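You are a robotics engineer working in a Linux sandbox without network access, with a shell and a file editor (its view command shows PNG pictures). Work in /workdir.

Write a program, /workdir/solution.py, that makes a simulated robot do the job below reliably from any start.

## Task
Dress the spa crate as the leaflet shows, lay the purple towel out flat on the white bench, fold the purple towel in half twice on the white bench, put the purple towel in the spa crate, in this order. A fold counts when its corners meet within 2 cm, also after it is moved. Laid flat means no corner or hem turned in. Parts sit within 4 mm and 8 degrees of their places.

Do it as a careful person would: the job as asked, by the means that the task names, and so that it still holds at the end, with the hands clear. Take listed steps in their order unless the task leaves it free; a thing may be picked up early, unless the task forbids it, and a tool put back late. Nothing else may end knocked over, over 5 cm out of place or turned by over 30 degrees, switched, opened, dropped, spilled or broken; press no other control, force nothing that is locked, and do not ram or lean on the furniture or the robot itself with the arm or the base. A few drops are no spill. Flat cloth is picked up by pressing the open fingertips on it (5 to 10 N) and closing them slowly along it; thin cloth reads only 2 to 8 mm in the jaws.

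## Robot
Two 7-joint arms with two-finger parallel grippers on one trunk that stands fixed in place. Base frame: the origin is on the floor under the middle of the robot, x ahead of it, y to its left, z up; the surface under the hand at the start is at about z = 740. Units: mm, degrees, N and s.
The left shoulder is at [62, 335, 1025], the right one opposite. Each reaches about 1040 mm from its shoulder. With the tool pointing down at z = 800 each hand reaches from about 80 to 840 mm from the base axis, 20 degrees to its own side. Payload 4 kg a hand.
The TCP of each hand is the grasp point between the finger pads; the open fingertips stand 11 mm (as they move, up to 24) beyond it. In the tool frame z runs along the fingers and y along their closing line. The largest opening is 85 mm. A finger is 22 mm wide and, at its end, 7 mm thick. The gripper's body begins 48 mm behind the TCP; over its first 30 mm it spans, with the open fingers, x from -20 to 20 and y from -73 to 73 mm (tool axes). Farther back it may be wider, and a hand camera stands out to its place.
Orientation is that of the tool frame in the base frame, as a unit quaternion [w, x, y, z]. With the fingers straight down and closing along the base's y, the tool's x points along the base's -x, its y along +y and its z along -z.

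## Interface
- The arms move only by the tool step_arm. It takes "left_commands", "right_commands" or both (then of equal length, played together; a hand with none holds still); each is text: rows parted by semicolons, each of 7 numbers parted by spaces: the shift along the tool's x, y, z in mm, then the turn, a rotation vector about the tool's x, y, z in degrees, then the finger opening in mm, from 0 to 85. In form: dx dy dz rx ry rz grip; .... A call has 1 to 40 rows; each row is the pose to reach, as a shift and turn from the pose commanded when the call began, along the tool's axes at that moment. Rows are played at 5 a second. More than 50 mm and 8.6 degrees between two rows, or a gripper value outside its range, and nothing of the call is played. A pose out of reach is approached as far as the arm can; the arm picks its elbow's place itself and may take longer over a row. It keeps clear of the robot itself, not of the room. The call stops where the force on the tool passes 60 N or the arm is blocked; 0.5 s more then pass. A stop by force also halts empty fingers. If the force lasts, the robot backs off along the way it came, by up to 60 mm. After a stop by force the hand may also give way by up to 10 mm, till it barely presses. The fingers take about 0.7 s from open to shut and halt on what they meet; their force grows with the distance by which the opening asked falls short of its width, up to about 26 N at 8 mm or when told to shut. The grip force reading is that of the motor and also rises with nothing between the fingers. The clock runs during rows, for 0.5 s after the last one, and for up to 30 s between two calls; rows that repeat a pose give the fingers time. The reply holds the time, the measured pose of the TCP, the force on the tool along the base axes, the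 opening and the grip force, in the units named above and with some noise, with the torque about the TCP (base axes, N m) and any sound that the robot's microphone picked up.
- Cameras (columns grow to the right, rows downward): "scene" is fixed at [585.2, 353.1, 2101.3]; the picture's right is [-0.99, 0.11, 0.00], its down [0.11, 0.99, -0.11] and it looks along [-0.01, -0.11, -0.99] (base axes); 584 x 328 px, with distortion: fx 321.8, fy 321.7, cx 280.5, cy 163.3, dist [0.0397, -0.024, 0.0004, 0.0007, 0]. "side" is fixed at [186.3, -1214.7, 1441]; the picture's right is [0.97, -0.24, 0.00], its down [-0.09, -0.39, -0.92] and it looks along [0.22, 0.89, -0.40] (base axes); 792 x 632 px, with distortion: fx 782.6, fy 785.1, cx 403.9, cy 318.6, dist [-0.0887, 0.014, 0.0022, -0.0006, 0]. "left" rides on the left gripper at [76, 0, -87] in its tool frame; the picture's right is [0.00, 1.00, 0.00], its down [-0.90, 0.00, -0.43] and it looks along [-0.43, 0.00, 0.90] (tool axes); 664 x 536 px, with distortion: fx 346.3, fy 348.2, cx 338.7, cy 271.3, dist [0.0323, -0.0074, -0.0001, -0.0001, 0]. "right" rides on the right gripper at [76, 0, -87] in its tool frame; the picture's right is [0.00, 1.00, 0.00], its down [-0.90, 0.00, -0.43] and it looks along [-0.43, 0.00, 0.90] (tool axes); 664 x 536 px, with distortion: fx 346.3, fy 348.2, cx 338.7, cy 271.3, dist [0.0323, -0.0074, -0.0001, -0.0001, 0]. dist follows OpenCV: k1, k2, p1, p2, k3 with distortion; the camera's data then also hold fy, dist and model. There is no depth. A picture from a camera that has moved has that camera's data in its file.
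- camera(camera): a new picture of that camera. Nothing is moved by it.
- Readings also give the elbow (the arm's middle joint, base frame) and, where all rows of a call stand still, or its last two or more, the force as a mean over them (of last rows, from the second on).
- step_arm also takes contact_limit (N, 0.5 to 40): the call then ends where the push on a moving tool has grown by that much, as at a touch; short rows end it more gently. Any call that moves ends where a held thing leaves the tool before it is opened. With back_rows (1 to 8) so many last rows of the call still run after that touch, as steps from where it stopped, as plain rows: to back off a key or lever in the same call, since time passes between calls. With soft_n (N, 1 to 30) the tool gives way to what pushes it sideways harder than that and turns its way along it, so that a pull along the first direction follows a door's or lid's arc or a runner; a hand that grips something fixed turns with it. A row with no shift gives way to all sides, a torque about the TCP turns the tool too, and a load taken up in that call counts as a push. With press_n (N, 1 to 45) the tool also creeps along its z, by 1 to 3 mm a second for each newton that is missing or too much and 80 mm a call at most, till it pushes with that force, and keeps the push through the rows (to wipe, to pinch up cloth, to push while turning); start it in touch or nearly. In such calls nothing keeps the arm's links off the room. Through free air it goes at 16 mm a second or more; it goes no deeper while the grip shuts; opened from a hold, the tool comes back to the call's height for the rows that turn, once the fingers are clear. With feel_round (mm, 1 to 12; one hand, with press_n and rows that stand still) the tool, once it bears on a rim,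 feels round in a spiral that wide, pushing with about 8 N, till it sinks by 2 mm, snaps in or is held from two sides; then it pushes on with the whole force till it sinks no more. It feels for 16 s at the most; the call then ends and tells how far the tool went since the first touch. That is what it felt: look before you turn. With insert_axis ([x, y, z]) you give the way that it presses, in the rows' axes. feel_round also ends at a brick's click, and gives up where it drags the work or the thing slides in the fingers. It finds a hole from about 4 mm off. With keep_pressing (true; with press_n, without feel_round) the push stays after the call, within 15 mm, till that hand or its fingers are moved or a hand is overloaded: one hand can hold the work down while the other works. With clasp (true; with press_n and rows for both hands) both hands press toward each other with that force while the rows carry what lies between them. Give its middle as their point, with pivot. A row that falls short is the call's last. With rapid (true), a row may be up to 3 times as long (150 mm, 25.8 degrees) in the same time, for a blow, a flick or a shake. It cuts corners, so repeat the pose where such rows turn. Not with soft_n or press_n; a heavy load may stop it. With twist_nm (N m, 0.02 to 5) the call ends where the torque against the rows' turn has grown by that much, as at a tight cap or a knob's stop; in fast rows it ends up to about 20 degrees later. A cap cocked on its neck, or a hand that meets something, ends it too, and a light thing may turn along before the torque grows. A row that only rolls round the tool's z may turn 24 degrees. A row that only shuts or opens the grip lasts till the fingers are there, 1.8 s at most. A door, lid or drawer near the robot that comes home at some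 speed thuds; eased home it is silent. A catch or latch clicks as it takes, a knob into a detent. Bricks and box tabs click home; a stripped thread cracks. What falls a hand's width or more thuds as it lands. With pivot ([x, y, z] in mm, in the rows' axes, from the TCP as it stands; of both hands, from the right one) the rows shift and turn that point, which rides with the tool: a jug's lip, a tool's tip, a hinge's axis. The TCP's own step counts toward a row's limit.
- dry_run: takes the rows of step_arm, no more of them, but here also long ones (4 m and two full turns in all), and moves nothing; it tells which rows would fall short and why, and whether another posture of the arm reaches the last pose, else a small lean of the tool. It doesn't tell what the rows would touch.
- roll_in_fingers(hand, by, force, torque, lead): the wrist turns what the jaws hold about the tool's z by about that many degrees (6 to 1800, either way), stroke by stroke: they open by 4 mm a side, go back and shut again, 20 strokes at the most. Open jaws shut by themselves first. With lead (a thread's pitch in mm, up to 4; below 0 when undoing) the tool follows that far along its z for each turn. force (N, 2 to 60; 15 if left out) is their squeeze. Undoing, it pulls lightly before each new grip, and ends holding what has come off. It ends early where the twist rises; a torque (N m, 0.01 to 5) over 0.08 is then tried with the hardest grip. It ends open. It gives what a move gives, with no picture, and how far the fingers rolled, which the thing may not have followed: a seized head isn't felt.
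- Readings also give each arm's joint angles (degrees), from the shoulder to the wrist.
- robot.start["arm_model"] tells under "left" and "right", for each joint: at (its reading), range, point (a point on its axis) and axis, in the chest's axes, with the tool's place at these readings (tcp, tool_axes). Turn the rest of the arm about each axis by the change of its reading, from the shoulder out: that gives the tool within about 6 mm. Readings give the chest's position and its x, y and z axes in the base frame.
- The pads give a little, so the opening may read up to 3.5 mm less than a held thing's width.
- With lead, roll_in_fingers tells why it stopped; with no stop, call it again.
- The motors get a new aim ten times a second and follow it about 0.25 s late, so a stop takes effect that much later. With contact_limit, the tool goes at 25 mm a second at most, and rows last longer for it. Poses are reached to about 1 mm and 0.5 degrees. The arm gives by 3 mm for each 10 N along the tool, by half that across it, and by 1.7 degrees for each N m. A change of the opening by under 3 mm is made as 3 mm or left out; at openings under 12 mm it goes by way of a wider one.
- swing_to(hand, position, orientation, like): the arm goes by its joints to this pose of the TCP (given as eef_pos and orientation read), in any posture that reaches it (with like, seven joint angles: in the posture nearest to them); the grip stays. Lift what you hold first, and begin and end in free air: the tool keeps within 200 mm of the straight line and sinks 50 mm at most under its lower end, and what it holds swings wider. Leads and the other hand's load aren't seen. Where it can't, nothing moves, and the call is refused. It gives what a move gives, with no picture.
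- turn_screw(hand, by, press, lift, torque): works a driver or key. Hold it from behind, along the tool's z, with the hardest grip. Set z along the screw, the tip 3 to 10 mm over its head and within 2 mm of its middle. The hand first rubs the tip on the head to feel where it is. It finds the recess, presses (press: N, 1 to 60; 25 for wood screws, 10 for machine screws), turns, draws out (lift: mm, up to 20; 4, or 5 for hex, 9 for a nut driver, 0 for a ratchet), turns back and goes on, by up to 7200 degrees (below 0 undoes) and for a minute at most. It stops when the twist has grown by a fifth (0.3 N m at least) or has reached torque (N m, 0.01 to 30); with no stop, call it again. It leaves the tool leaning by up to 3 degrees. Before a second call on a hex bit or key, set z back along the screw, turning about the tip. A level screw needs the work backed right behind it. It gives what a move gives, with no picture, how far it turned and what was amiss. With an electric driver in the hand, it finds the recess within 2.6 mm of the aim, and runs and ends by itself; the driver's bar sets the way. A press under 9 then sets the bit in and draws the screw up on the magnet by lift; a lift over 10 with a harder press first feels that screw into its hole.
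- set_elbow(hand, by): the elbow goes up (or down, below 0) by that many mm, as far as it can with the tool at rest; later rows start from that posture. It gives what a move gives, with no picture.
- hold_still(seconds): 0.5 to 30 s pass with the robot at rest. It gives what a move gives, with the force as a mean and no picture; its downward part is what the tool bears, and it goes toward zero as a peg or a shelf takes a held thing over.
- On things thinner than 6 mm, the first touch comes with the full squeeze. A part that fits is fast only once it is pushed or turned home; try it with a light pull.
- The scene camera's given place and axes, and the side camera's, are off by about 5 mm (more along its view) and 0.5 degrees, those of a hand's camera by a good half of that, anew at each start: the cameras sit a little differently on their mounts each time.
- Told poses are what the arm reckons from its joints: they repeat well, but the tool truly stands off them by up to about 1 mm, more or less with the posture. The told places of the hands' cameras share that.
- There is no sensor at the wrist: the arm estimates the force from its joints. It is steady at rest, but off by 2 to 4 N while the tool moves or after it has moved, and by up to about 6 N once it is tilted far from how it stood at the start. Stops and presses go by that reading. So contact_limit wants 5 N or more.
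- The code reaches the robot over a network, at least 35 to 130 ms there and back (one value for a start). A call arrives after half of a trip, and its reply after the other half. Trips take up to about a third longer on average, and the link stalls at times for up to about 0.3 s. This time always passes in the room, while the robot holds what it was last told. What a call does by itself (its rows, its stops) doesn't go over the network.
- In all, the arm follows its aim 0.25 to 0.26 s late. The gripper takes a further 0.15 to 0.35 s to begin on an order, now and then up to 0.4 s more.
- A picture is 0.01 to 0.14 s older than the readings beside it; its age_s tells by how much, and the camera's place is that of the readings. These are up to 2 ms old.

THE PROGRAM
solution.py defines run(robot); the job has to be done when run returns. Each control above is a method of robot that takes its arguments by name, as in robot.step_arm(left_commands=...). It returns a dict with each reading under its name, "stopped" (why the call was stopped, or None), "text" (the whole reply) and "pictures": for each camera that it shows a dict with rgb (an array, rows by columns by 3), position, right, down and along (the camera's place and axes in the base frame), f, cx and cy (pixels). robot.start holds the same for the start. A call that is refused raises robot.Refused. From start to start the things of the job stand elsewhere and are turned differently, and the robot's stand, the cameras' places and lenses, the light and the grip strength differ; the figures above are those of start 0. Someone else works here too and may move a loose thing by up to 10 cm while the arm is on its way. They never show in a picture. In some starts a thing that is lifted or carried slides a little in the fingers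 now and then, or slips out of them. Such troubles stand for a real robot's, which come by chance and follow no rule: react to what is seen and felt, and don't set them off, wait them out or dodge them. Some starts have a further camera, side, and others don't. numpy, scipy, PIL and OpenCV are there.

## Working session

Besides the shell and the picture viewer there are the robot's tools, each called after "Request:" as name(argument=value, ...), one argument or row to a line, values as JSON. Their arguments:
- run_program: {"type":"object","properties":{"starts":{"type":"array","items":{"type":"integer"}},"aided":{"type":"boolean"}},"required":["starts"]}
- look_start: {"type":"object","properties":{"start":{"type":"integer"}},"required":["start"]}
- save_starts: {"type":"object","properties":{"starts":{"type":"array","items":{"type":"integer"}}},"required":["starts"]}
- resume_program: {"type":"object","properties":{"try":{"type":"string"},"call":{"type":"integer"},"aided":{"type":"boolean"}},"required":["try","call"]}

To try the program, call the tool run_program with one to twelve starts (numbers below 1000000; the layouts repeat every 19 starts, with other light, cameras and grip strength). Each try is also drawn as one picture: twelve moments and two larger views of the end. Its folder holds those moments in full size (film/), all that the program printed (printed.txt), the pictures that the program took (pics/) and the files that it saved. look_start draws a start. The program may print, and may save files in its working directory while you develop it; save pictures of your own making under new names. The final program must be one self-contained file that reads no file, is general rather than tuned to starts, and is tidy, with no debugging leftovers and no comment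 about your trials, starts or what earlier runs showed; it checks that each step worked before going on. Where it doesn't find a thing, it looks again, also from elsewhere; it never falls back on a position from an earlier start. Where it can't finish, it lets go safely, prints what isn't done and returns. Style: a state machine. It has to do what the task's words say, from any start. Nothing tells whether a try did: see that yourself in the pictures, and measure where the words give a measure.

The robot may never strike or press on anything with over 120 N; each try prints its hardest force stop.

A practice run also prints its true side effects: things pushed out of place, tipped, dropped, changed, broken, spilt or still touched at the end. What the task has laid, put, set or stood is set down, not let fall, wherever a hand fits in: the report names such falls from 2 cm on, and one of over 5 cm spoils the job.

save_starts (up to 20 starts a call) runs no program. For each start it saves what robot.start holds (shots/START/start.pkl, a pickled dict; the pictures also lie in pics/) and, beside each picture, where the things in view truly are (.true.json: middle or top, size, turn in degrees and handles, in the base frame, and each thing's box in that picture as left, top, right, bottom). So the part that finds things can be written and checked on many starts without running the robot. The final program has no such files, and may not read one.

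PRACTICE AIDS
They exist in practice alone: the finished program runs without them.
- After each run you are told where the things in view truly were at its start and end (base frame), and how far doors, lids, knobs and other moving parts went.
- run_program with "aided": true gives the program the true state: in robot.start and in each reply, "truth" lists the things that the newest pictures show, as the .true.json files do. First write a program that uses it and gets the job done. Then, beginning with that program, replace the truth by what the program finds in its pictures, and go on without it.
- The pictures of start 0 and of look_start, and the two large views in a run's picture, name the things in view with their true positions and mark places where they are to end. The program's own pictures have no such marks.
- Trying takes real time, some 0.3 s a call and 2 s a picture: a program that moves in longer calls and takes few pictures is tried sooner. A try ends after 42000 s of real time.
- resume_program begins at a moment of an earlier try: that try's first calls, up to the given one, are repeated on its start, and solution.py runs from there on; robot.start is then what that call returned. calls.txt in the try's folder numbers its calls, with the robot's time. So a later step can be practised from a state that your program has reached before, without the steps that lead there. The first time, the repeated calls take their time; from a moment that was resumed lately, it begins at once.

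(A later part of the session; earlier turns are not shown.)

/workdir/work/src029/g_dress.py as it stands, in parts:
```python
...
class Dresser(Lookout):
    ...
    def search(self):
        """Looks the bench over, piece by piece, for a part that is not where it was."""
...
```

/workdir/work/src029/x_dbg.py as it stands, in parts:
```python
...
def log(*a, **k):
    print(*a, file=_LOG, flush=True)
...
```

Request:
run_program(
  starts=[101,102,103,104,105,107,109,112,113,115,117,118],
  aided=true,
)

```text
start 101: the program ran to its end; ended at 592 s after 278 calls; force stops 0; side effects: none; picture: runs/030_start101/film.png
truly, at the start (base frame, mm): spa crate middle [567.0, 71.0, 758.0], turned 86.0 degrees; citrus lotion bottle middle [577.0, -232.0, 803.0], turned 145.0 degrees; bath salts jar middle [707.0, -215.0, 782.0], turned -74.0 degrees; guest soap middle [717.0, -339.0, 774.0], turned 52.0 degrees; red votive candle middle [496.0, -279.0, 765.0], turned -77.0 degrees; yellow clip bow middle [828.0, -115.0, 753.0], turned 54.0 degrees; purple towel middle [601.0, 453.0, 761.0], its own corners [[499.0, 402.0, 745.0], [607.0, 373.0, 747.0], [726.0, 360.0, 747.0], [523.0, 429.0, 789.0]], 28% lying open; white bench top [588.0, 190.0, 740.0], turned -90.0 degrees; spa crate top [570.0, 102.0, 745.0], turned 86.0 degrees; tulle frill middle [339.0, -638.0, 971.0]; tulle frill middle [337.0, -670.0, 975.0]; fern gift bag back handle middle [317.0, -650.0, 1009.0], turned -90.0 degrees; lilac gift bag back handle middle [545.0, -727.0, 1002.0], turned -91.0 degrees; lilac gift bag front handle middle [510.0, -736.0, 997.0], turned -89.0 degrees; peony gift bag back handle middle [472.0, -755.0, 1022.0], turned -92.0 degrees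; lilac gift bow middle [492.0, -754.0, 1000.0], turned -89.0 degrees
truly, at the end (base frame, mm): spa crate middle [567.0, 71.0, 758.0], turned 86.0 degrees; citrus lotion bottle middle [577.0, -232.0, 803.0], turned 145.0 degrees; bath salts jar middle [707.0, -215.0, 782.0], turned -74.0 degrees; guest soap middle [717.0, -339.0, 774.0], turned 52.0 degrees; red votive candle middle [496.0, -279.0, 765.0], turned -77.0 degrees; yellow clip bow middle [828.0, -115.0, 753.0], turned 54.0 degrees; purple towel middle [587.0, 107.0, 758.0], its own corners [[483.0, 168.0, 758.0], [494.0, 152.0, 748.0], [503.0, 160.0, 759.0], [521.0, 193.0, 750.0]], 27% lying open; white bench top [588.0, 190.0, 740.0], turned -90.0 degrees; spa crate top [570.0, 102.0, 745.0], turned 86.0 degrees; tulle frill middle [339.0, -638.0, 971.0]; fern gift bag back handle middle [317.0, -650.0, 1009.0], turned -90.0 degrees; fern gift bag front handle middle [271.0, -655.0, 1003.0], turned -88.0 degrees; bottle cap middle [294.0, -616.0, 914.0], turned -83.0 degrees; tulle frill middle [337.0, -670.0, 975.0]; fern gift bow middle [253.0, -659.0, 986.0], turned -88.0 degrees; lilac gift bag back handle middle [545.0, -727.0, 1002.0], turned -91.0 degrees

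start 102: the program ran to its end; ended at 575 s after 273 calls; force stops 0; side effects: none; picture: runs/030_start102/film.png
truly, at the start (base frame, mm): spa crate middle [532.0, 115.0, 758.0], turned 174.0 degrees; citrus lotion bottle middle [837.0, -261.0, 795.0], turned 25.0 degrees; bath salts jar middle [485.0, -171.0, 782.0], turned 45.0 degrees; guest soap middle [596.0, -172.0, 782.0], turned 60.0 degrees; red votive candle middle [521.0, -319.0, 760.0], turned 6.0 degrees; yellow clip bow middle [399.0, -246.0, 757.0], turned -130.0 degrees; purple towel middle [641.0, 438.0, 761.0], its own corners [[529.0, 401.0, 746.0], [618.0, 361.0, 745.0], [731.0, 317.0, 744.0], [563.0, 440.0, 800.0]], 27% lying open; white bench top [588.0, 190.0, 740.0], turned -90.0 degrees; spa crate top [501.0, 118.0, 745.0], turned 174.0 degrees; spa goods board middle [541.0, -202.0, 753.0], turned -84.0 degrees; spa crate leaflet middle [872.0, 327.0, 873.0], turned -95.0 degrees
truly, at the end (base frame, mm): spa crate middle [532.0, 115.0, 758.0], turned 174.0 degrees; citrus lotion bottle middle [837.0, -261.0, 795.0], turned 25.0 degrees; bath salts jar middle [485.0, -171.0, 782.0], turned 45.0 degrees; guest soap middle [596.0, -172.0, 782.0], turned 60.0 degrees; red votive candle middle [521.0, -319.0, 760.0], turned 6.0 degrees; yellow clip bow middle [399.0, -246.0, 757.0], turned -130.0 degrees; purple towel middle [499.0, 129.0, 758.0], its own corners [[423.0, 60.0, 760.0], [434.0, 59.0, 766.0], [410.0, 26.0, 748.0], [422.0, 32.0, 754.0]], 27% lying open; white bench top [588.0, 190.0, 740.0], turned -90.0 degrees; spa crate top [501.0, 118.0, 745.0], turned 174.0 degrees; tulle frill middle [339.0, -638.0, 971.0]; fern gift bag back handle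 middle [317.0, -650.0, 1009.0], turned -90.0 degrees; fern gift bag front handle middle [271.0, -655.0, 1003.0], turned -88.0 degrees; bottle cap middle [294.0, -616.0, 914.0], turned -83.0 degrees; tulle frill middle [337.0, -670.0, 975.0]; spa goods board middle [541.0, -202.0, 753.0], turned -84.0 degrees; fern gift bow middle [253.0, -659.0, 986.0], turned -88.0 degrees

start 103: the program ran to its end; ended at 561 s after 268 calls; force stops 0; side effects: none; picture: runs/030_start103/film.png
truly, at the start (base frame, mm): spa crate middle [499.0, 97.0, 758.0], turned -168.0 degrees; citrus lotion bottle middle [772.0, -220.0, 795.0], turned -117.0 degrees; bath salts jar middle [371.0, -160.0, 774.0], turned -128.0 degrees; guest soap middle [643.0, -95.0, 774.0], turned -12.0 degrees; red votive candle middle [587.0, -321.0, 760.0], turned -7.0 degrees; yellow clip bow middle [669.0, -173.0, 761.0], turned 85.0 degrees; purple towel middle [621.0, 445.0, 760.0], its own corners [[511.0, 452.0, 743.0], [581.0, 376.0, 747.0], [682.0, 303.0, 743.0], [550.0, 483.0, 803.0]], 26% lying open; white bench top [588.0, 190.0, 740.0], turned -90.0 degrees; spa crate top [469.0, 91.0, 745.0], turned -168.0 degrees; spa goods board middle [583.0, -204.0, 753.0], turned -99.0 degrees
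truly, at the end (base frame, mm): spa crate middle [499.0, 97.0, 758.0], turned -168.0 degrees; citrus lotion bottle middle [772.0, -220.0, 795.0], turned -117.0 degrees; bath salts jar middle [371.0, -160.0, 774.0], turned -128.0 degrees; guest soap middle [643.0, -95.0, 774.0], turned -12.0 degrees; red votive candle middle [587.0, -321.0, 760.0], turned -7.0 degrees; yellow clip bow middle [669.0, -173.0, 761.0], turned 85.0 degrees; purple towel middle [462.0, 100.0, 757.0], its own corners [[431.0, -15.0, 761.0], [430.0, -19.0, 753.0], [423.0, -8.0, 751.0], [415.0, -1.0, 748.0]], 26% lying open; white bench top [588.0, 190.0, 740.0], turned -90.0 degrees; spa crate top [469.0, 91.0, 745.0], turned -168.0 degrees; tulle frill middle [339.0, -638.0, 971.0]; spa goods board middle [583.0, -204.0, 753.0], turned -99.0 degrees; fern gift bag back handle middle [317.0, -650.0, 1009.0], turned -90.0 degrees; fern gift bag front handle middle [271.0, -655.0, 1003.0], turned -88.0 degrees; bottle cap middle [294.0, -616.0, 914.0], turned -83.0 degrees; tulle frill middle [337.0, -670.0, 975.0]; fern gift bow middle [253.0, -659.0, 986.0], turned -88.0 degrees

start 104: the program ran to its end; ended at 651 s after 286 calls; force stops 0; side effects: none; picture: runs/030_start104/film.png
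truly, at the start (base frame, mm): spa crate middle [583.0, 104.0, 758.0], turned -162.0 degrees; citrus lotion bottle middle [582.0, -335.0, 795.0], turned 45.0 degrees; bath salts jar middle [307.0, -133.0, 774.0], turned 136.0 degrees; guest soap middle [487.0, -143.0, 782.0], turned 59.0 degrees; red votive candle middle [796.0, -135.0, 765.0], turned 148.0 degrees; yellow clip bow middle [658.0, -160.0, 761.0], turned -77.0 degrees; purple towel middle [612.0, 439.0, 762.0], its own corners [[518.0, 379.0, 745.0], [625.0, 362.0, 745.0], [746.0, 364.0, 743.0], [544.0, 397.0, 800.0]], 26% lying open; white bench top [588.0, 190.0, 740.0], turned -90.0 degrees; spa crate top [554.0, 95.0, 745.0], turned -162.0 degrees; spa goods board middle [588.0, -163.0, 753.0], turned -91.0 degrees
truly, at the end (base frame, mm): spa crate middle [583.0, 104.0, 758.0], turned -162.0 degrees; citrus lotion bottle middle [582.0, -335.0, 795.0], turned 45.0 degrees; bath salts jar middle [307.0, -133.0, 774.0], turned 136.0 degrees; guest soap middle [487.0, -143.0, 782.0], turned 59.0 degrees; red votive candle middle [796.0, -135.0, 765.0], turned 148.0 degrees; yellow clip bow middle [658.0, -160.0, 761.0], turned -77.0 degrees; purple towel middle [528.0, 544.0, 752.0], its own corners [[586.0, 644.0, 749.0], [594.0, 640.0, 745.0], [590.0, 647.0, 764.0], [582.0, 652.0, 758.0]], 27% lying open; white bench top [588.0, 190.0, 740.0], turned -90.0 degrees; spa crate top [554.0, 95.0, 745.0], turned -162.0 degrees; tulle frill middle [339.0, -638.0, 971.0]; fern gift bag back handle middle [317.0, -650.0, 1009.0], turned -90.0 degrees; fern gift bag front handle middle [271.0, -655.0, 1003.0], turned -88.0 degrees; bottle cap middle [294.0, -616.0, 914.0], turned -83.0 degrees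; tulle frill middle [337.0, -670.0, 975.0]; fern gift bow middle [253.0, -659.0, 986.0], turned -88.0 degrees; clear cap middle [300.0, -691.0, 934.0], turned -85.0 degrees

start 105: the program ran to its end; ended at 619 s after 297 calls; force stops 0; side effects: none; picture: runs/030_start105/film.png
truly, at the start (base frame, mm): spa crate middle [634.0, 65.0, 758.0], turned 102.0 degrees; citrus lotion bottle middle [414.0, -167.0, 795.0], turned 102.0 degrees; bath salts jar middle [584.0, -155.0, 782.0], turned -16.0 degrees; guest soap middle [489.0, -275.0, 774.0], turned 145.0 degrees; red votive candle middle [805.0, -183.0, 765.0], turned 175.0 degrees; yellow clip bow middle [671.0, -267.0, 758.0], turned 91.0 degrees; purple towel middle [620.0, 432.0, 762.0], its own corners [[528.0, 359.0, 746.0], [640.0, 361.0, 745.0], [761.0, 371.0, 746.0], [538.0, 406.0, 779.0]], 28% lying open; white bench top [588.0, 190.0, 740.0], turned -90.0 degrees; spa crate top [627.0, 95.0, 745.0], turned 102.0 degrees; spa goods board middle [583.0, -180.0, 753.0], turned -90.0 degrees
truly, at the end (base frame, mm): spa crate middle [634.0, 65.0, 758.0], turned 102.0 degrees; citrus lotion bottle middle [414.0, -167.0, 795.0], turned 102.0 degrees; bath salts jar middle [584.0, -155.0, 782.0], turned -16.0 degrees; guest soap middle [489.0, -275.0, 774.0], turned 145.0 degrees; red votive candle middle [805.0, -183.0, 765.0], turned 175.0 degrees; yellow clip bow middle [671.0, -267.0, 758.0], turned 91.0 degrees; purple towel middle [626.0, 100.0, 760.0], its own corners [[521.0, 126.0, 752.0], [520.0, 126.0, 771.0], [533.0, 139.0, 760.0], [546.0, 140.0, 748.0]], 25% lying open; white bench top [588.0, 190.0, 740.0], turned -90.0 degrees; spa crate top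 [627.0, 95.0, 745.0], turned 102.0 degrees; tulle frill middle [339.0, -638.0, 971.0]; fern gift bag back handle middle [317.0, -650.0, 1009.0], turned -90.0 degrees; fern gift bag front handle middle [271.0, -655.0, 1003.0], turned -88.0 degrees; bottle cap middle [294.0, -616.0, 914.0], turned -83.0 degrees; tulle frill middle [337.0, -670.0, 975.0]; fern gift bow middle [253.0, -659.0, 986.0], turned -88.0 degrees; lilac gift bag back handle middle [545.0, -727.0, 1002.0], turned -91.0 degrees

start 107: the program ran to its end; ended at 628 s after 263 calls; force stops 0; side effects: none; picture: runs/030_start107/film.png
truly, at the start (base frame, mm): spa crate middle [474.0, 116.0, 758.0], turned 59.0 degrees; citrus lotion bottle middle [769.0, -174.0, 795.0], turned 90.0 degrees; bath salts jar middle [677.0, -153.0, 763.0], turned 117.0 degrees; guest soap middle [593.0, -124.0, 782.0], turned 52.0 degrees; red votive candle middle [479.0, -295.0, 769.0], turned -53.0 degrees; yellow clip bow middle [382.0, -235.0, 758.0], turned 96.0 degrees; purple towel middle [629.0, 426.0, 762.0], its own corners [[527.0, 391.0, 743.0], [626.0, 349.0, 743.0], [750.0, 329.0, 748.0], [553.0, 424.0, 796.0]], 27% lying open; white bench top [588.0, 190.0, 740.0], turned -90.0 degrees; spa crate top [490.0, 142.0, 745.0], turned 59.0 degrees; spa goods board middle [504.0, -195.0, 753.0], turned -71.0 degrees
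truly, at the end (base frame, mm): spa crate middle [474.0, 116.0, 758.0], turned 59.0 degrees; citrus lotion bottle middle [769.0, -174.0, 795.0], turned 90.0 degrees; bath salts jar middle [677.0, -153.0, 763.0], turned 117.0 degrees; guest soap middle [593.0, -124.0, 782.0], turned 52.0 degrees; red votive candle middle [479.0, -295.0, 769.0], turned -53.0 degrees; yellow clip bow middle [382.0, -235.0, 758.0], turned 96.0 degrees; purple towel middle [505.0, 138.0, 761.0], its own corners [[467.0, 228.0, 748.0], [475.0, 225.0, 754.0], [445.0, 222.0, 752.0], [447.0, 235.0, 761.0]], 25% lying open; white bench top [588.0, 190.0, 740.0], turned -90.0 degrees; spa crate top [490.0, 142.0, 745.0], turned 59.0 degrees; tulle frill middle [339.0, -638.0, 971.0]; fern gift bag back handle middle [317.0, -650.0, 1009.0], turned -90.0 degrees; fern gift bag front handle middle [271.0, -655.0, 1003.0], turned -88.0 degrees; bottle cap middle [294.0, -616.0, 914.0], turned -83.0 degrees; tulle frill middle [337.0, -670.0, 975.0]; fern gift bow middle [253.0, -659.0, 986.0], turned -88.0 degrees; lilac gift bag back handle middle [545.0, -727.0, 1002.0], turned -91.0 degrees

start 109: the program ran to its end; ended at 609 s after 307 calls; force stops 0; side effects: none; picture: runs/030_start109/film.png
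truly, at the start (base frame, mm): spa crate middle [576.0, 108.0, 758.0], turned -113.0 degrees; citrus lotion bottle middle [344.0, -47.0, 795.0], turned 90.0 degrees; bath salts jar middle [626.0, -197.0, 782.0], turned -70.0 degrees; guest soap middle [528.0, -132.0, 782.0], turned 77.0 degrees; red votive candle middle [829.0, -180.0, 765.0], turned -45.0 degrees; yellow clip bow middle [418.0, -224.0, 753.0], turned 14.0 degrees; purple towel middle [558.0, 421.0, 761.0], its own corners [[448.0, 383.0, 745.0], [545.0, 341.0, 745.0], [692.0, 325.0, 743.0], [469.0, 436.0, 799.0]], 27% lying open; white bench top [588.0, 190.0, 740.0], turned -90.0 degrees; spa crate top [564.0, 80.0, 745.0], turned -113.0 degrees; spa goods board middle [583.0, -180.0, 753.0], turned -90.0 degrees; spa crate leaflet middle [880.0, 130.0, 873.0], turned -95.0 degrees
truly, at the end (base frame, mm): spa crate middle [576.0, 108.0, 758.0], turned -113.0 degrees; citrus lotion bottle middle [344.0, -47.0, 795.0], turned 90.0 degrees; bath salts jar middle [626.0, -197.0, 782.0], turned -70.0 degrees; guest soap middle [528.0, -132.0, 782.0], turned 77.0 degrees; red votive candle middle [829.0, -180.0, 765.0], turned -45.0 degrees; yellow clip bow middle [418.0, -224.0, 753.0], turned 14.0 degrees; purple towel middle [553.0, 80.0, 758.0], its own corners [[622.0, -15.0, 759.0], [645.0, 0.0, 755.0], [630.0, -4.0, 752.0], [627.0, 1.0, 748.0]], 27% lying open; white bench top [588.0, 190.0, 740.0], turned -90.0 degrees; spa crate top [564.0, 80.0, 745.0], turned -113.0 degrees; spa crate leaflet middle [880.0, 130.0, 873.0], turned -95.0 degrees; spa goods board middle [583.0, -180.0, 753.0], turned -90.0 degrees; tulle frill middle [339.0, -638.0, 971.0]; fern gift bag back handle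 middle [317.0, -650.0, 1009.0], turned -90.0 degrees; fern gift bag front handle middle [271.0, -655.0, 1003.0], turned -88.0 degrees; tulle frill middle [337.0, -670.0, 975.0]; fern gift bow middle [253.0, -659.0, 986.0], turned -88.0 degrees

start 112: the program ran to its end; ended at 596 s after 281 calls; force stops 0; side effects: none; picture: runs/030_start112/film.png
truly, at the start (base frame, mm): spa crate middle [592.0, 72.0, 758.0], turned 89.0 degrees; citrus lotion bottle middle [807.0, -184.0, 795.0], turned 47.0 degrees; bath salts jar middle [726.0, -138.0, 774.0], turned -45.0 degrees; guest soap middle [579.0, -128.0, 782.0], turned 123.0 degrees; red votive candle middle [705.0, -337.0, 765.0], turned 149.0 degrees; yellow clip bow middle [377.0, -81.0, 758.0], turned 6.0 degrees; purple towel middle [591.0, 449.0, 761.0], its own corners [[491.0, 391.0, 745.0], [599.0, 368.0, 745.0], [707.0, 364.0, 747.0], [517.0, 434.0, 781.0]], 28% lying open; white bench top [588.0, 190.0, 740.0], turned -90.0 degrees; spa crate top [593.0, 102.0, 745.0], turned 89.0 degrees; tulle frill middle [339.0, -638.0, 971.0]; tulle frill middle [337.0, -670.0, 975.0]; fern gift bag back handle middle [317.0, -650.0, 1009.0], turned -90.0 degrees; lilac gift bag front handle middle [510.0, -736.0, 997.0], turned -89.0 degrees; lilac gift bag back handle middle [545.0, -727.0, 1002.0], turned -91.0 degrees; peony gift bag back handle middle [472.0, -755.0, 1022.0], turned -92.0 degrees; lilac gift bow middle [492.0, -754.0, 1000.0], turned -89.0 degrees
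truly, at the end (base frame, mm): spa crate middle [592.0, 72.0, 758.0], turned 89.0 degrees; citrus lotion bottle middle [807.0, -184.0, 795.0], turned 47.0 degrees; bath salts jar middle [726.0, -138.0, 774.0], turned -45.0 degrees; guest soap middle [579.0, -128.0, 782.0], turned 123.0 degrees; red votive candle middle [705.0, -337.0, 765.0], turned 149.0 degrees; yellow clip bow middle [377.0, -81.0, 758.0], turned 6.0 degrees; purple towel middle [611.0, 108.0, 761.0], its own corners [[535.0, 179.0, 776.0], [519.0, 157.0, 763.0], [524.0, 158.0, 754.0], [568.0, 167.0, 753.0]], 25% lying open; white bench top [588.0, 190.0, 740.0], turned -90.0 degrees; spa crate top [593.0, 102.0, 745.0], turned 89.0 degrees; tulle frill middle [339.0, -638.0, 971.0]; fern gift bag back handle middle [317.0, -650.0, 1009.0], turned -90.0 degrees; fern gift bag front handle middle [271.0, -655.0, 1003.0], turned -88.0 degrees; bottle cap middle [294.0, -616.0, 914.0], turned -83.0 degrees; tulle frill middle [337.0, -670.0, 975.0]; spa goods board middle [497.0, -165.0, 753.0], turned -98.0 degrees; fern gift bow middle [253.0, -659.0, 986.0], turned -88.0 degrees

start 113: the program ran to its end; ended at 616 s after 288 calls; force stops 0; side effects: none; picture: runs/030_start113/film.png
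truly, at the start (base frame, mm): spa crate middle [646.0, 136.0, 758.0], turned 0.0 degrees; citrus lotion bottle middle [642.0, -56.0, 760.0], turned 116.0 degrees; bath salts jar middle [809.0, -111.0, 774.0], turned 173.0 degrees; guest soap middle [548.0, -180.0, 782.0], turned 20.0 degrees; red votive candle middle [705.0, -73.0, 765.0], turned -69.0 degrees; yellow clip bow middle [350.0, -134.0, 758.0], turned -124.0 degrees; purple towel middle [592.0, 451.0, 761.0], its own corners [[486.0, 412.0, 745.0], [587.0, 375.0, 744.0], [684.0, 346.0, 746.0], [519.0, 468.0, 790.0]], 26% lying open; white bench top [588.0, 190.0, 740.0], turned -90.0 degrees; spa crate top [676.0, 136.0, 745.0], turned 0.0 degrees; tulle frill middle [339.0, -638.0, 971.0]; tulle frill middle [337.0, -670.0, 975.0]; lilac gift bag back handle middle [545.0, -727.0, 1002.0], turned -91.0 degrees; lilac gift bag front handle middle [510.0, -736.0, 997.0], turned -89.0 degrees; fern gift bag back handle middle [317.0, -650.0, 1009.0], turned -90.0 degrees; peony gift bag back handle middle [472.0, -755.0, 1022.0], turned -92.0 degrees; lilac gift bow middle [492.0, -754.0, 1000.0], turned -89.0 degrees
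truly, at the end (base frame, mm): spa crate middle [646.0, 136.0, 758.0], turned 0.0 degrees; citrus lotion bottle middle [642.0, -56.0, 760.0], turned 116.0 degrees; bath salts jar middle [809.0, -111.0, 774.0], turned 173.0 degrees; guest soap middle [548.0, -180.0, 782.0], turned 20.0 degrees; red votive candle middle [705.0, -73.0, 765.0], turned -69.0 degrees; yellow clip bow middle [350.0, -134.0, 758.0], turned -124.0 degrees; purple towel middle [682.0, 135.0, 757.0], its own corners [[735.0, 240.0, 758.0], [729.0, 239.0, 764.0], [743.0, 228.0, 748.0], [733.0, 249.0, 750.0]], 26% lying open; white bench top [588.0, 190.0, 740.0], turned -90.0 degrees; spa crate top [676.0, 136.0, 745.0], turned 0.0 degrees; spa crate leaflet middle [902.0, 210.0, 873.0], turned -90.0 degrees; tulle frill middle [339.0, -638.0, 971.0]; fern gift bag back handle middle [317.0, -650.0, 1009.0], turned -90.0 degrees; fern gift bag front handle middle [271.0, -655.0, 1003.0], turned -88.0 degrees; tulle frill middle [337.0, -670.0, 975.0]; fern gift bow middle [253.0, -659.0, 986.0], turned -88.0 degrees; lilac gift bag back handle middle [545.0, -727.0, 1002.0], turned -91.0 degrees

start 115: the program ran to its end; ended at 610 s after 275 calls; force stops 0; side effects: none; picture: runs/030_start115/film.png
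truly, at the start (base frame, mm): spa crate middle [498.0, 94.0, 758.0], turned 95.0 degrees; citrus lotion bottle middle [818.0, -87.0, 795.0], turned 10.0 degrees; bath salts jar middle [661.0, -314.0, 774.0], turned -65.0 degrees; guest soap middle [423.0, -134.0, 779.0], turned 36.0 degrees; red votive candle middle [723.0, -12.0, 765.0], turned 146.0 degrees; yellow clip bow middle [450.0, -218.0, 761.0], turned -7.0 degrees; purple towel middle [600.0, 444.0, 760.0], its own corners [[485.0, 409.0, 745.0], [581.0, 363.0, 746.0], [748.0, 367.0, 748.0], [516.0, 456.0, 783.0]], 28% lying open; white bench top [588.0, 190.0, 740.0], turned -90.0 degrees; spa crate top [496.0, 124.0, 745.0], turned 95.0 degrees; tulle frill middle [339.0, -638.0, 971.0]; lilac gift bag back handle middle [545.0, -727.0, 1002.0], turned -91.0 degrees; lilac gift bag front handle middle [510.0, -736.0, 997.0], turned -89.0 degrees; tulle frill middle [337.0, -670.0, 975.0]; fern gift bag back handle middle [317.0, -650.0, 1009.0], turned -90.0 degrees; peony gift bag back handle middle [472.0, -755.0, 1022.0], turned -92.0 degrees; lilac gift bow middle [492.0, -754.0, 1000.0], turned -89.0 degrees
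truly, at the end (base frame, mm): spa crate middle [498.0, 94.0, 758.0], turned 95.0 degrees; citrus lotion bottle middle [818.0, -87.0, 795.0], turned 10.0 degrees; bath salts jar middle [661.0, -314.0, 774.0], turned -65.0 degrees; guest soap middle [423.0, -134.0, 779.0], turned 36.0 degrees; red votive candle middle [723.0, -12.0, 765.0], turned 146.0 degrees; yellow clip bow middle [450.0, -218.0, 761.0], turned -7.0 degrees; purple towel middle [504.0, 128.0, 760.0], its own corners [[408.0, 178.0, 773.0], [404.0, 167.0, 750.0], [411.0, 183.0, 752.0], [438.0, 183.0, 748.0]], 24% lying open; white bench top [588.0, 190.0, 740.0], turned -90.0 degrees; spa crate top [496.0, 124.0, 745.0], turned 95.0 degrees; tulle frill middle [339.0, -638.0, 971.0]; fern gift bag back handle middle [317.0, -650.0, 1009.0], turned -90.0 degrees; fern gift bag front handle middle [271.0, -655.0, 1003.0], turned -88.0 degrees; bottle cap middle [294.0, -616.0, 914.0], turned -83.0 degrees; tulle frill middle [337.0, -670.0, 975.0]; fern gift bow middle [253.0, -659.0, 986.0], turned -88.0 degrees; lilac gift bag back handle middle [545.0, -727.0, 1002.0], turned -91.0 degrees

start 117: the program ran to its end; ended at 602 s after 279 calls; force stops 0; side effects: none; picture: runs/030_start117/film.png
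truly, at the start (base frame, mm): spa crate middle [651.0, 79.0, 758.0], turned 90.0 degrees; citrus lotion bottle middle [755.0, -160.0, 795.0], turned 143.0 degrees; bath salts jar middle [494.0, -299.0, 763.0], turned 7.0 degrees; guest soap middle [390.0, 45.0, 774.0], turned -88.0 degrees; red votive candle middle [713.0, -283.0, 765.0], turned 96.0 degrees; yellow clip bow middle [446.0, -121.0, 761.0], turned -153.0 degrees; purple towel middle [633.0, 405.0, 759.0], its own corners [[519.0, 386.0, 745.0], [604.0, 336.0, 744.0], [734.0, 266.0, 743.0], [549.0, 428.0, 800.0]], 29% lying open; white bench top [588.0, 190.0, 740.0], turned -90.0 degrees; spa crate top [651.0, 109.0, 745.0], turned 90.0 degrees; spa goods board middle [492.0, -172.0, 753.0], turned -80.0 degrees
truly, at the end (base frame, mm): spa crate middle [651.0, 79.0, 758.0], turned 90.0 degrees; citrus lotion bottle middle [755.0, -160.0, 795.0], turned 143.0 degrees; bath salts jar middle [494.0, -299.0, 763.0], turned 7.0 degrees; guest soap middle [390.0, 45.0, 774.0], turned -88.0 degrees; red votive candle middle [713.0, -283.0, 765.0], turned 96.0 degrees; yellow clip bow middle [446.0, -121.0, 761.0], turned -153.0 degrees; purple towel middle [656.0, 107.0, 759.0], its own corners [[551.0, 163.0, 763.0], [547.0, 149.0, 752.0], [556.0, 150.0, 750.0], [564.0, 176.0, 748.0]], 27% lying open; white bench top [588.0, 190.0, 740.0], turned -90.0 degrees; spa crate top [651.0, 109.0, 745.0], turned 90.0 degrees; tulle frill middle [339.0, -638.0, 971.0]; fern gift bag back handle middle [317.0, -650.0, 1009.0], turned -90.0 degrees; fern gift bag front handle middle [271.0, -655.0, 1003.0], turned -88.0 degrees; bottle cap middle [294.0, -616.0, 914.0], turned -83.0 degrees; tulle frill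 middle [338.0, -669.0, 975.0]; fern gift bow middle [253.0, -659.0, 986.0], turned -88.0 degrees; spa goods board middle [492.0, -172.0, 753.0], turned -80.0 degrees

start 118: the program ran to its end; ended at 613 s after 292 calls; force stops 0; side effects: none; picture: runs/030_start118/film.png
truly, at the start (base frame, mm): spa crate middle [501.0, 67.0, 758.0], turned -89.0 degrees; citrus lotion bottle middle [596.0, -131.0, 803.0], turned 123.0 degrees; bath salts jar middle [412.0, -246.0, 774.0], turned 99.0 degrees; guest soap middle [803.0, -233.0, 774.0], turned -106.0 degrees; red votive candle middle [790.0, -160.0, 760.0], turned 89.0 degrees; yellow clip bow middle [766.0, -312.0, 753.0], turned 151.0 degrees; purple towel middle [608.0, 366.0, 762.0], its own corners [[510.0, 312.0, 746.0], [622.0, 290.0, 743.0], [737.0, 286.0, 746.0], [544.0, 382.0, 783.0]], 27% lying open; white bench top [588.0, 190.0, 740.0], turned -90.0 degrees; spa crate top [501.0, 37.0, 745.0], turned -89.0 degrees; tulle frill middle [339.0, -638.0, 971.0]; lilac gift bag back handle middle [545.0, -727.0, 1002.0], turned -91.0 degrees; fern gift bag back handle middle [317.0, -650.0, 1009.0], turned -90.0 degrees; peony gift bag back handle middle [472.0, -755.0, 1022.0], turned -92.0 degrees; lilac gift bag front handle middle [510.0, -736.0, 997.0], turned -89.0 degrees; tulle frill middle [337.0, -670.0, 975.0]; lilac gift bow middle [492.0, -754.0, 1000.0], turned -89.0 degrees
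truly, at the end (base frame, mm): spa crate middle [501.0, 67.0, 758.0], turned -89.0 degrees; citrus lotion bottle middle [596.0, -131.0, 803.0], turned 123.0 degrees; bath salts jar middle [412.0, -246.0, 774.0], turned 99.0 degrees; guest soap middle [803.0, -233.0, 774.0], turned -106.0 degrees; red votive candle middle [790.0, -160.0, 760.0], turned 89.0 degrees; yellow clip bow middle [766.0, -312.0, 753.0], turned 151.0 degrees; purple towel middle [486.0, 36.0, 760.0], its own corners [[585.0, -22.0, 756.0], [574.0, -22.0, 776.0], [563.0, -36.0, 748.0], [585.0, -22.0, 748.0]], 24% lying open; white bench top [588.0, 190.0, 740.0], turned -90.0 degrees; spa crate top [501.0, 37.0, 745.0], turned -89.0 degrees; spa goods board middle [638.0, -187.0, 753.0], turned -91.0 degrees; tulle frill middle [339.0, -638.0, 971.0]; fern gift bag back handle middle [317.0, -650.0, 1009.0], turned -90.0 degrees; fern gift bag front handle middle [271.0, -655.0, 1003.0], turned -88.0 degrees; bottle cap middle [294.0, -616.0, 914.0], turned -83.0 degrees; tulle frill middle [337.0, -670.0, 975.0]; fern gift bow middle [253.0, -659.0, 986.0], turned -88.0 degrees
```

```bash
cd /workdir && cat > work/st4.py <<'E'
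import glob,re,sys
P=r'PACK (\d+) +(\S+),(\S+) (\S+),(\S+) (\S+),(\S+) z (.*)'
for f in sorted(glob.glob('runs/%s_start*/log.txt'%sys.argv[1])):
    print('==',f[14:-8]); var=None; held=''
    for l in open(f):
        m=re.search(P,l)
        if l.startswith('VAR'): var=int(l.split()[1])
        if 'HELD' in l: held=l.split('HELD')[1].strip()
        if 'LOST' in l: print('   ',l.strip()[:110])
        if m and 'see' in l:
            print('%4s %2s | %3s,%3s %3s,%3s %3s,%3s z%s | %s'%('' if var is None else 'C' if var==99 else format(var,'04b')[::-1],*m.groups()[:7],re.sub(r'[\[\].]','',m[8]),held)); var=None; held=''
E
python work/st4.py 030
```

```text
== 101
      9 |  -8, +0  -6, +5  +1, +4 z 3  9 15 21 | 
0000 14 |  -2, +2  -5, +9  +6,+13 z 3  9 10 18 | 9,-39,3 8,-31,11 9,-30,16 13,-40,25 r14
1010 15 |  -9, -0 -11,+10  +1, +7 z 3  9 10 15 | 7,-34,3 10,-33,10 12,-29,11 15,-39,20 r17
0101 28 | +16, -9 +14, +4 +28, +4 z 3  9  7 13 | 32,-37,8 10,-44,11 16,-40,18 11,-53,26 r15
1111 22 | -12, -7 -15, +8  -0,+12 z3 9 5 9 | 30,-42,10 14,-45,17 21,-36,16 27,-49,25 r17
0010 37 | -24, +5 -31,+21 -14,+18 z 3  9  9 16 | 6,-42,-2 3,-32,12 6,-25,6 16,-37,12 r16
1001 38 | -22, +4 -28,+25 -10,+36 z 3 10  5 18 | 13,-38,2 3,-18,15 6,-13,10 13,-30,21 r14
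0111 31 | -22,-12 -30, -6 -13,+12 z 3 21 11 29 | 38,-53,-4 8,-44,23 16,-35,18 18,-53,29 r14
1100 40 | -21, +9 -31,+25 -14,+27 z 4 11  3 10 | 39,-45,12 7,-35,17 11,-24,13 19,-45,27 r13
   C 49 | -32,+19 -40,+28 -24,+39 z10 19  8 18 | 
== 102
     19 |  +1, +2  +4, -8  -6,-16 z 3  8 15 21 | 
1110 20 |  -2,+11  +5, -5  -2, -9 z 3  7 15 21 | 21,-42,11 27,-42,17 13,-48,50 -23,-38,56 r14
0011 13 |  -2,+12  +5, +4  -2, +4 z 3  7 26 35 | 16,-35,11 19,-30,15 3,-39,41 -12,-29,47 r14
1000  8 |  -2, +7  +2, +3  -3, +1 z 4  6 31 43 | 14,-34,1 17,-33,7 16,-38,40 -11,-32,59 r15
0110 12 |  +0, +2  +2, -7  -2,-10 z 8 20 35 46 | 25,-46,8 28,-41,10 7,-48,48 -18,-40,59 r15
1101 14 |  -2, +1  +1,-10  -0,-13 z 4 24 34 40 | 15,-48,5 24,-46,22 11,-47,52 -22,-43,61 r15
0000 27 |  -0,-14  -0,-26  -5,-26 z 3 27 36 42 | 15,-38,3 13,-34,26 -6,-36,45 -11,-32,46 r12
1010 23 |  -7, -3  -9,-16 -16,-17 z 3 21 30 36 | 17,-36,4 13,-34,29 -8,-33,50 -11,-28,55 r14
0101 32 | -10, -7  -7,-29 -11,-30 z 3  9 16 21 | 28,-51,3 23,-44,21 -1,-48,44 -14,-37,50 r12
   C 41 | -11, -8  -7,-36 -18,-37 z 8 14 20 26 | 
== 103
     19 |  +1, +9  +2,+19  +2, +4 z 3  8 14 29 | 
0111 20 |  +5, +9  +7,+19 +13, +8 z 3  3  3 25 | 23,-43,5 26,-43,15 30,-40,19 -10,-53,47 r13
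1100 16 |  -5, +8  -5,+15  +5, +2 z 3  6  8 26 | 14,-49,8 25,-45,13 31,-41,11 18,-55,39 r15
0001 24 |  +5,+12  +2,+23 +10,+15 z 3  3  3 20 | 11,-31,0 11,-29,7 17,-25,7 7,-38,42 r12
1011 14 |  +4, +6  -1,+14  +7, +8 z 3  6  6 27 | 4,-30,9 8,-35,9 17,-28,6 16,-35,29 r16
0100 17 |  -0, +8  -4,+16  +0,+15 z 3  3  5 22 | 12,-48,5 22,-48,10 26,-39,6 21,-42,36 r15
1110 17 |  -1, +7  -4,+13  -3,+17 z 3  3  4 23 | 8,-53,8 19,-50,9 23,-45,7 23,-45,24 r16
0011 18 |  +3, +7  -1,+15  +1,+18 z 3  5  7 23 | 9,-37,2 13,-35,8 16,-30,6 15,-29,24 r15
1000 24 |  -5,+12 -10,+22 -11,+18 z 3  6  8 16 | 4,-40,6 9,-40,10 13,-35,8 16,-35,23 r16
   C 23 |  -6, +9 -10,+21 -12,+17 z 8 11 13 21 | 
== 104
== 105
     20 |  -2, +6  -8, +2  -9,-13 z 3  8 19 26 | 
0111 24 |  -1,+10  -7,+23  -8,+14 z 7  3 12 43 | 23,-57,1 24,-53,7 21,-46,26 -22,-49,46 r13
1100 29 |  -5, +3 -12,+27  -9,+22 z 9  3 11 36 | 14,-58,18 25,-51,3 28,-46,12 15,-50,56 r17
0001 25 |  -1, +0 -11,+22  -6,+20 z11  3  8 36 | 10,-42,9 16,-35,-2 18,-29,9 3,-37,61 r18
1011 36 |  -4, -5 -12,+20  -9,+30 z 9  3  3 30 | 8,-43,15 13,-39,-1 17,-29,6 17,-33,38 r18
0100 22 |  -2, +4 -11,+19 -10,+17 z22  3  9 34 | 17,-62,16 22,-53,4 26,-45,17 22,-46,42 r18
1110 26 |  -7, -0 -17,+20 -14,+19 z18  3  6 33 | 9,-64,16 19,-53,3 22,-44,11 20,-45,40 r18
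0011 34 |  -9, -5 -19,+25 -17,+27 z15  3  3 27 | 2,-48,14 10,-37,-3 16,-26,5 18,-27,30 r18
   C 30 |  -4,-13  -8,+16  -8,+17 z20  8 12 31 | 
== 107
    LOST at ['line 2037, in spread', 'line 2368, in pinch', 'line 1840, in pinch'] [48.1, 48.3]
    LOST at ['line 2037, in spread', 'line 2368, in pinch', 'line 1840, in pinch'] [48.1, 48.3]
     10 |  +2, +1  -7, +5  +2, +1 z 5 12 15 19 | 
1010 21 |  +3, +1  -7,+19  +4,+19 z 3  8 20 29 | 9,-25,5 11,-28,10 6,-23,15 16,-31,32 r14
0101 28 |  +3, -3 -12,+21  +1,+23 z 3  8  6 16 | 38,-42,11 20,-54,18 19,-36,33 14,-50,50 r14
   C 30 |  +1, -8 -15,+17  -3,+21 z 8 14 12 21 | 
== 109
    LOST at ['line 2007, in catch'] [3.1, 85.2]
     17 |  +8, +4  +2,+15 +10, -0 z 3  9 16 19 | 
0011 29 |  +6, +1  +5, -0 +28, +9 z 3  6 11 40 | 24,3,-16 18,-19,-7 5,-22,4 3,-51,17 r12
1000 24 |  +4, +9  -2,+21 +18, +8 z 3  8  8 14 | 7,-16,-0 9,-24,6 9,-23,14 14,-43,46 r14
0110 24 |  +4, +1  -4,+14 +17, +2 z 3 10  7 20 | 9,-35,-2 14,-34,3 20,-27,5 8,-58,34 r14
1101 27 |  +6, -0  -6,+17 +15, +1 z 3  9  8 15 | 11,-37,5 16,-38,10 20,-28,5 15,-50,35 r16
0000 28 |  +2, +8  -7,+24 +15, +7 z 3  7  6 14 | 5,-19,-10 5,-28,-2 13,-14,-6 5,-49,32 r13
   C 27 |  +4, +4  -4,+17 +17, +0 z 8 12 15 19 | 
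== 112
     19 |  -1, +4  -0, +5 +11,-10 z 3  9 15 19 | 
1100 24 |  -5,+14  -6,+23  +9, +7 z 3  4  7 16 | 16,-40,-4 18,-37,3 24,-36,13 -5,-61,37 r13
0001 39 |  -4,+29  -4,+39 +13,+28 z 8  3  9 33 | 3,-29,2 6,-24,2 8,-25,4 -9,-43,49 r15
1011 35 |  -7,+13  -7,+34 +12,+29 z 3  3  5 34 | 3,-28,2 6,-21,1 7,-22,6 -9,-39,58 r16
0100 38 |  -9,+37  -6,+38 +12,+24 z 3  8 18 31 | 11,-40,-3 11,-34,4 17,-34,12 -20,-50,58 r15
1110 34 |  -3,+32  -4,+34 +11,+18 z 3 15 22 30 | 13,-35,-1 10,-34,8 16,-35,22 -31,-44,58 r14
0011 34 | +10,+29  +9,+33 +26,+21 z11  5 11 31 | 2,-13,5 6,-22,13 5,-23,24 -12,-37,44 r12
1000 44 |  +0,+39  -0,+44 +17,+34 z 9  3 12 29 | 1,-14,12 6,-23,10 7,-23,16 -10,-37,56 r15
0110 37 |  -2,+33  -1,+37 +14,+23 z 8  6 16 28 | 4,-28,5 13,-35,12 19,-28,21 -26,-37,59 r14
   C 50 |  -6,+45  -6,+50 +14,+32 z13 14 23 36 | 
== 113
    LOST at ['line 1973, in hold_up', 'line 1855, in check_hold'] [0.0, 85.1]
    LOST at ['line 2037, in spread', 'line 2368, in pinch', 'line 1840, in pinch'] [48.3, 48.3]
     10 |  -4, +4  -1, +7 -10, +3 z 3  9 15 21 | 
0011  9 |  -0, -1  +1, +4  -7, +5 z 3  9 13 19 | 13,-35,-3 17,-32,11 19,-34,17 5,-32,37 r16
1000 44 |  -6,+36 -11,+32 -16,+40 z 8  3  8 21 | 16,-35,-1 9,-36,14 16,-34,19 16,-25,24 r16
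0110 22 |  -7,+21  -5,+16 -11,+15 z 3  5 13 19 | 12,-58,6 26,-46,1 24,-45,16 23,-41,28 r16
1101 19 |  -4,+19  -1,+14  -8,+15 z 3  4 12 17 | 10,-56,8 18,-50,5 19,-51,21 21,-43,30 r17
0000 21 |  -7,+20  -6,+17 -11,+16 z 3  5 11 18 | 5,-39,4 13,-34,4 13,-38,15 16,-29,20 r18
   C 23 |  -7,+22  -6,+13 -12,+13 z 8 10 18 24 | 
== 115
     14 |  +3, +3  -1,+11  -1, -3 z 3  9 18 21 | 
1100 30 |  +1,+14  -8,+29  -4,+15 z 3  3  5 17 | 19,-46,6 26,-45,15 30,-38,19 1,-53,45 r15
0001 36 |  -1,+21 -13,+33  -5,+23 z 3  9  7 27 | 8,-41,4 17,-39,4 18,-30,5 3,-43,47 r15
1011 46 |  +2,+18  -9,+45  +1,+40 z 3  3  3 27 | 7,-40,-7 15,-40,3 18,-29,5 8,-42,51 r16
0100 44 |  +4,+23 -10,+43  -0,+38 z 3  3  3 26 | 16,-52,-7 21,-55,5 28,-41,9 14,-54,36 r15
1110 42 |  +5,+28 -11,+40  -2,+35 z 3  5  4 25 | 17,-53,1 22,-57,15 27,-42,15 18,-51,42 r16
0011 37 | +15,+16  +2,+37 +11,+35 z 2  7  3 26 | 11,-32,-11 15,-40,3 13,-25,3 13,-35,35 r14
   C 38 |  +4,+27 -10,+36  -0,+30 z 8 12 10 33 | 
== 117
     22 |  -5, -5  -6, +4  +9,-12 z 3  9 14 20 | 
0101 17 |  -4, +6  -4,+16 +11,+10 z 3 11  5 32 | 17,-43,7 14,-36,16 18,-34,17 -20,-52,46 r14
1111 18 |  -9, +2  -8,+13  +7,+10 z 3  8  3 23 | 13,-41,6 12,-32,12 20,-31,5 13,-50,36 r16
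0010 30 | -20, +9 -19,+24  -2, +8 z 3  7  8 18 | 5,-29,7 5,-19,10 7,-21,1 15,-33,26 r16
1001 33 | -22,+10 -21,+24  -4,+17 z 3  6  3 16 | 10,-39,4 4,-21,11 6,-22,5 12,-37,35 r15
0111 27 | -18, +4 -19,+19  -3,+16 z 3  8  5 16 | 12,-57,-0 9,-36,8 16,-34,4 23,-45,31 r16
1100 23 | -18, -1 -19,+13  -5,+16 z 3  8  3 13 | 11,-57,5 9,-36,11 18,-35,3 27,-45,20 r16
0001 31 | -22, +6 -23,+21  -9,+22 z 3  6  3 11 | 14,-41,4 3,-23,13 7,-23,4 17,-33,13 r15
1011 34 | -24, +5 -22,+11  -9,+33 z 3  3  3 19 | 9,-40,1 4,-21,5 7,-21,3 18,-29,10 r16
   C 32 | -25,+10 -26,+19 -12,+14 z 8 10 12 23 | 
== 118
     13 |  +2, +2  +9,+10  +5, -1 z 3  9 15 20 | 
1000 13 |  -3,+12  +3,+12  +1, -0 z 3  7 14 20 | 6,-26,0 10,-26,11 12,-33,21 5,-26,57 r16
0110 20 |  +5,+12 +12,+10 +12, -7 z 3 15 22 30 | 23,-44,-8 22,-39,7 19,-50,18 -11,-49,49 r15
1101 32 |  -5,+32  +2,+31  +5,+15 z 3  3 16 30 | 17,-43,0 19,-39,9 20,-46,22 -8,-51,49 r16
0000 35 |  -8,+34  -2,+35  +0,+21 z 3  3 18 33 | 11,-33,-4 10,-24,3 16,-31,20 -6,-34,48 r15
1010 35 | -10,+31  -3,+35  +1,+21 z 3  3 19 34 | 8,-33,-1 9,-24,5 16,-30,21 -6,-34,60 r15
0101 41 |  -9,+40  -4,+41  -2,+30 z 3  3 11 29 | 16,-50,-3 18,-38,3 23,-41,23 -14,-50,51 r14
1111 39 |  -6,+31  -2,+39  -0,+28 z 8  3 15 36 | 20,-52,2 19,-42,9 23,-45,23 -7,-52,59 r15
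0010 38 | -11,+35 -10,+36  -9,+24 z 3  3 12 32 | 11,-39,-2 13,-28,3 15,-33,14 -2,-36,53 r16
   C 26 | -13,+22 -13,+22 -14,+11 z 8  8 16 36 | 
```

```bash
cd /workdir && cat > work/st5.py <<'E'
import glob,re,sys,numpy as np
P=r'box \[ *(\d+)\. +(\d+)\.\] PACK (\d+) +(\S+),(\S+) (\S+),(\S+) (\S+),(\S+) z'
rows=[]
for r in sys.argv[1:]:
  for f in sorted(glob.glob('runs/%s_start*/log.txt'%r)):
    n=0; out=[]
    for l in open(f):
        m=re.search(P,l)
        if l.startswith('fold_across'): n=0
        if m:
            v=np.array(m.groups(),int); y=np.r_[0,v[4::2]]; x=np.r_[0,v[3::2]]
            if v[2]<60 and n<3: rows.append((n,v[0],v[1],v[2],y.max(),x.max(),*y[1:],*x[1:])); out.append('%dx%d ymax %2d max %2d'%(v[0],v[1],y.max(),v[2]))
            n+=1
    print(r,f[14:-8],' | '.join(out))
A=np.array(rows,float)
for n in (0,1,2):
    B=A[A[:,0]==n]; print(n,len(B),'len',B[:,2].mean(),B[:,2].std(),'corr',np.corrcoef(B[:,2],B[:,4])[0,1],'fit',np.polyfit(B[:,2],B[:,4],1),'wcorr',np.corrcoef(B[:,1],B[:,5])[0,1])
E
python work/st5.py 030 028
```

```text
030 101 158x215 ymax  5 max  9 | 157x217 ymax 13 max 14 | 160x215 ymax 10 max 15
030 102 146x217 ymax  2 max 19 | 143x218 ymax 11 max 20 | 146x217 ymax 12 max 13
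030 103 148x224 ymax 19 max 19 | 144x219 ymax 19 max 20 | 146x217 ymax 15 max 16
030 104 
030 105 143x221 ymax  6 max 20 | 148x212 ymax 23 max 24 | 149x209 ymax 27 max 29
030 107 145x215 ymax  5 max 10 | 147x217 ymax 19 max 21 | 148x218 ymax 23 max 28
030 109 149x220 ymax 15 max 17 | 150x221 ymax  9 max 29 | 148x220 ymax 21 max 24
030 112 151x218 ymax  5 max 19 | 153x210 ymax 23 max 24 | 153x213 ymax 39 max 39
030 113 145x220 ymax  7 max 10 | 145x211 ymax  5 max  9 | 145x212 ymax 40 max 44
030 115 148x219 ymax 11 max 14 | 145x209 ymax 29 max 30 | 147x215 ymax 33 max 36
030 117 158x216 ymax  4 max 22 | 159x212 ymax 16 max 17 | 158x208 ymax 13 max 18
030 118 150x217 ymax 10 max 13 | 146x216 ymax 12 max 13 | 147x219 ymax 12 max 20
028 1 
028 12 159x218 ymax 17 max 17 | 159x215 ymax 10 max 17 | 154x214 ymax 17 max 19
028 14 148x217 ymax 12 max 13 | 149x216 ymax  0 max 31 | 150x215 ymax  1 max 40
028 19 
028 20 
028 26 
028 3 148x221 ymax  9 max  9 | 144x211 ymax 17 max 17 | 147x213 ymax 21 max 23
028 4 
028 5 147x219 ymax  9 max 10 | 144x215 ymax  9 max 13 | 143x217 ymax 22 max 23
028 6 156x220 ymax  6 max 16 | 158x211 ymax 14 max 17 | 157x216 ymax  9 max 22
028 8 151x217 ymax  2 max 16 | 154x213 ymax 11 max 16 | 151x215 ymax  3 max 29
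028 9 144x216 ymax  3 max  8 | 144x212 ymax  6 max 12 | 147x215 ymax  0 max 23
0 18 len 218.33333333333334 2.309401076758503 corr 0.570605291564257 fit [   1.20833333 -255.65277778] wcorr 0.20545575314691483
1 18 len 214.16666666666666 3.320809807528546 corr -0.34972392370436267 fit [ -0.73551637 171.18975651] wcorr 0.31086159052239476
2 18 len 214.88888888888889 3.034777840832814 corr -0.23200166423574367 fit [ -0.87868633 206.48659517] wcorr 0.03576227858851047
```

```bash
cd /workdir && cat tools/lk.py | head -30; grep -n "see #\|pinch #\|release #\|VAR" runs/030_start115/log.txt | sed -n '8,22p' | cut -c1-150; ls runs/030_start115/pics | grep png | sed -n '50,100p' | tr '\n' ' '; cat runs/030_start115/calls.txt | sed -n '150,165p' | cut -c1-150
```

```text
#!/usr/bin/env python3
"""lk.py cols scale run:n,n,n ..."""
exec(open('/workdir/tools/common.py').read())
ims=[]
for a in sys.argv[3:]:
    run,ns=a.split(':')
    for n in ns.split(','):
        v=look(run,int(n)); ims.append(label(bgr(v),run.split('start')[1]+' #'+n))
cv2.imwrite('/workdir/work/a.png',mont(ims,int(sys.argv[1]),float(sys.argv[2])))
24:  pinch #87 ['l [487. 692.] c3@42 lean 0/0 m-4', 'r [510. 332.] c0@44 lean 30/0 m-12'] [3.6, 3.6]
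25:  release #90 [('l', array([356., 715., 746.]), 3.6, array([ 1., -2.,  3.])), ('r', array([311., 345., 748.]), 3.6, array([1., 0., 2.]))]
29:  see #100 a0.991 box [284. 421.] doubt 0.3 ['c1@1', 'c2@1'] T 293,334,3 566,310,3 595,727,3 323,734,7 open 0.98 top 11
32:  pinch #107 ['l [559. 706.] c2@42 lean 0/0 m-5', 'r [532. 336.] c1@42 lean 30/0 m-15'] [4.4, 4.1]
33:  release #110 [('l', array([358., 715., 745.]), 4.4, array([ 3., -1.,  4.])), ('r', array([311., 343., 751.]), 4.1, array([1., 2., 4.]))]
34:  see #117 a1.018 box [282. 423.] doubt 0.2 ['c0@1', 'c3@1'] T 541,287,5 276,331,19 325,739,9 598,702,3 open 1.00 top 19
36:  pinch #125 ['l [357. 713.] c2@42 lean -5/0 m-11', 'r [308. 347.] c1@36 lean 10/0 m-4'] [4.1, 4.1]
39:  release #129 [('l', array([565., 690., 748.]), 4.1, array([-0., -2.,  6.])), ('r', array([500., 327., 752.]), 4.1, array([-0.,  0.,  2.]))]
42:  pinch #139 ['l [483. 333.] c1@46 lean 0/0 m-2'] [4.4]
44:  release #142 [('l', array([511., 329., 750.]), 4.4, array([2., 1., 9.]))]
47:  see #153 a0.511 box [144. 428.] STRIP far +2,+3 near +6,-14 z [ 3. 12. 11.  6.]
49:  pinch #158 ['l [482. 347.] c1@68 lean 0/28 m-1'] [7.7]
51:  release #161 [('l', array([529., 579., 761.]), 7.7, array([-1.,  0., 12.]))]
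53:  see #169 a0.269 box [148. 219.] PACK 14  +3,+3 -1,+11 -1,-3 z [ 3.  9. 18. 21.]
56:VAR 3
202_left.png 204_left.png 209_scene.png 214_left.png 216_left.png 218_left.png 224_scene.png 229_left.png 231_left.png 233_left.png 239_scene.png 244_left.png 246_left.png 248_left.png 254_scene.png 259_left.png 261_left.png 263_left.png 269_scene.png 274_left.png 276_left.png 278_left.png 284_scene.png 290_left.png 292_left.png 294_left.png 296_left.png 303_left.png 308_left.png 310_left.png 312_left.png 314_left.png 150 367.8 s step_arm
151 367.9 s camera
152 368.9 s step_arm
153 369.0 s camera
154 371.8 s step_arm
155 371.9 s camera
156 374.2 s step_arm
157 377.2 s step_arm
158 378.2 s step_arm
159 381.8 s step_arm
160 381.9 s camera
161 385.5 s step_arm
162 389.1 s step_arm
163 391.2 s step_arm
164 392.8 s step_arm
165 392.9 s camera
```

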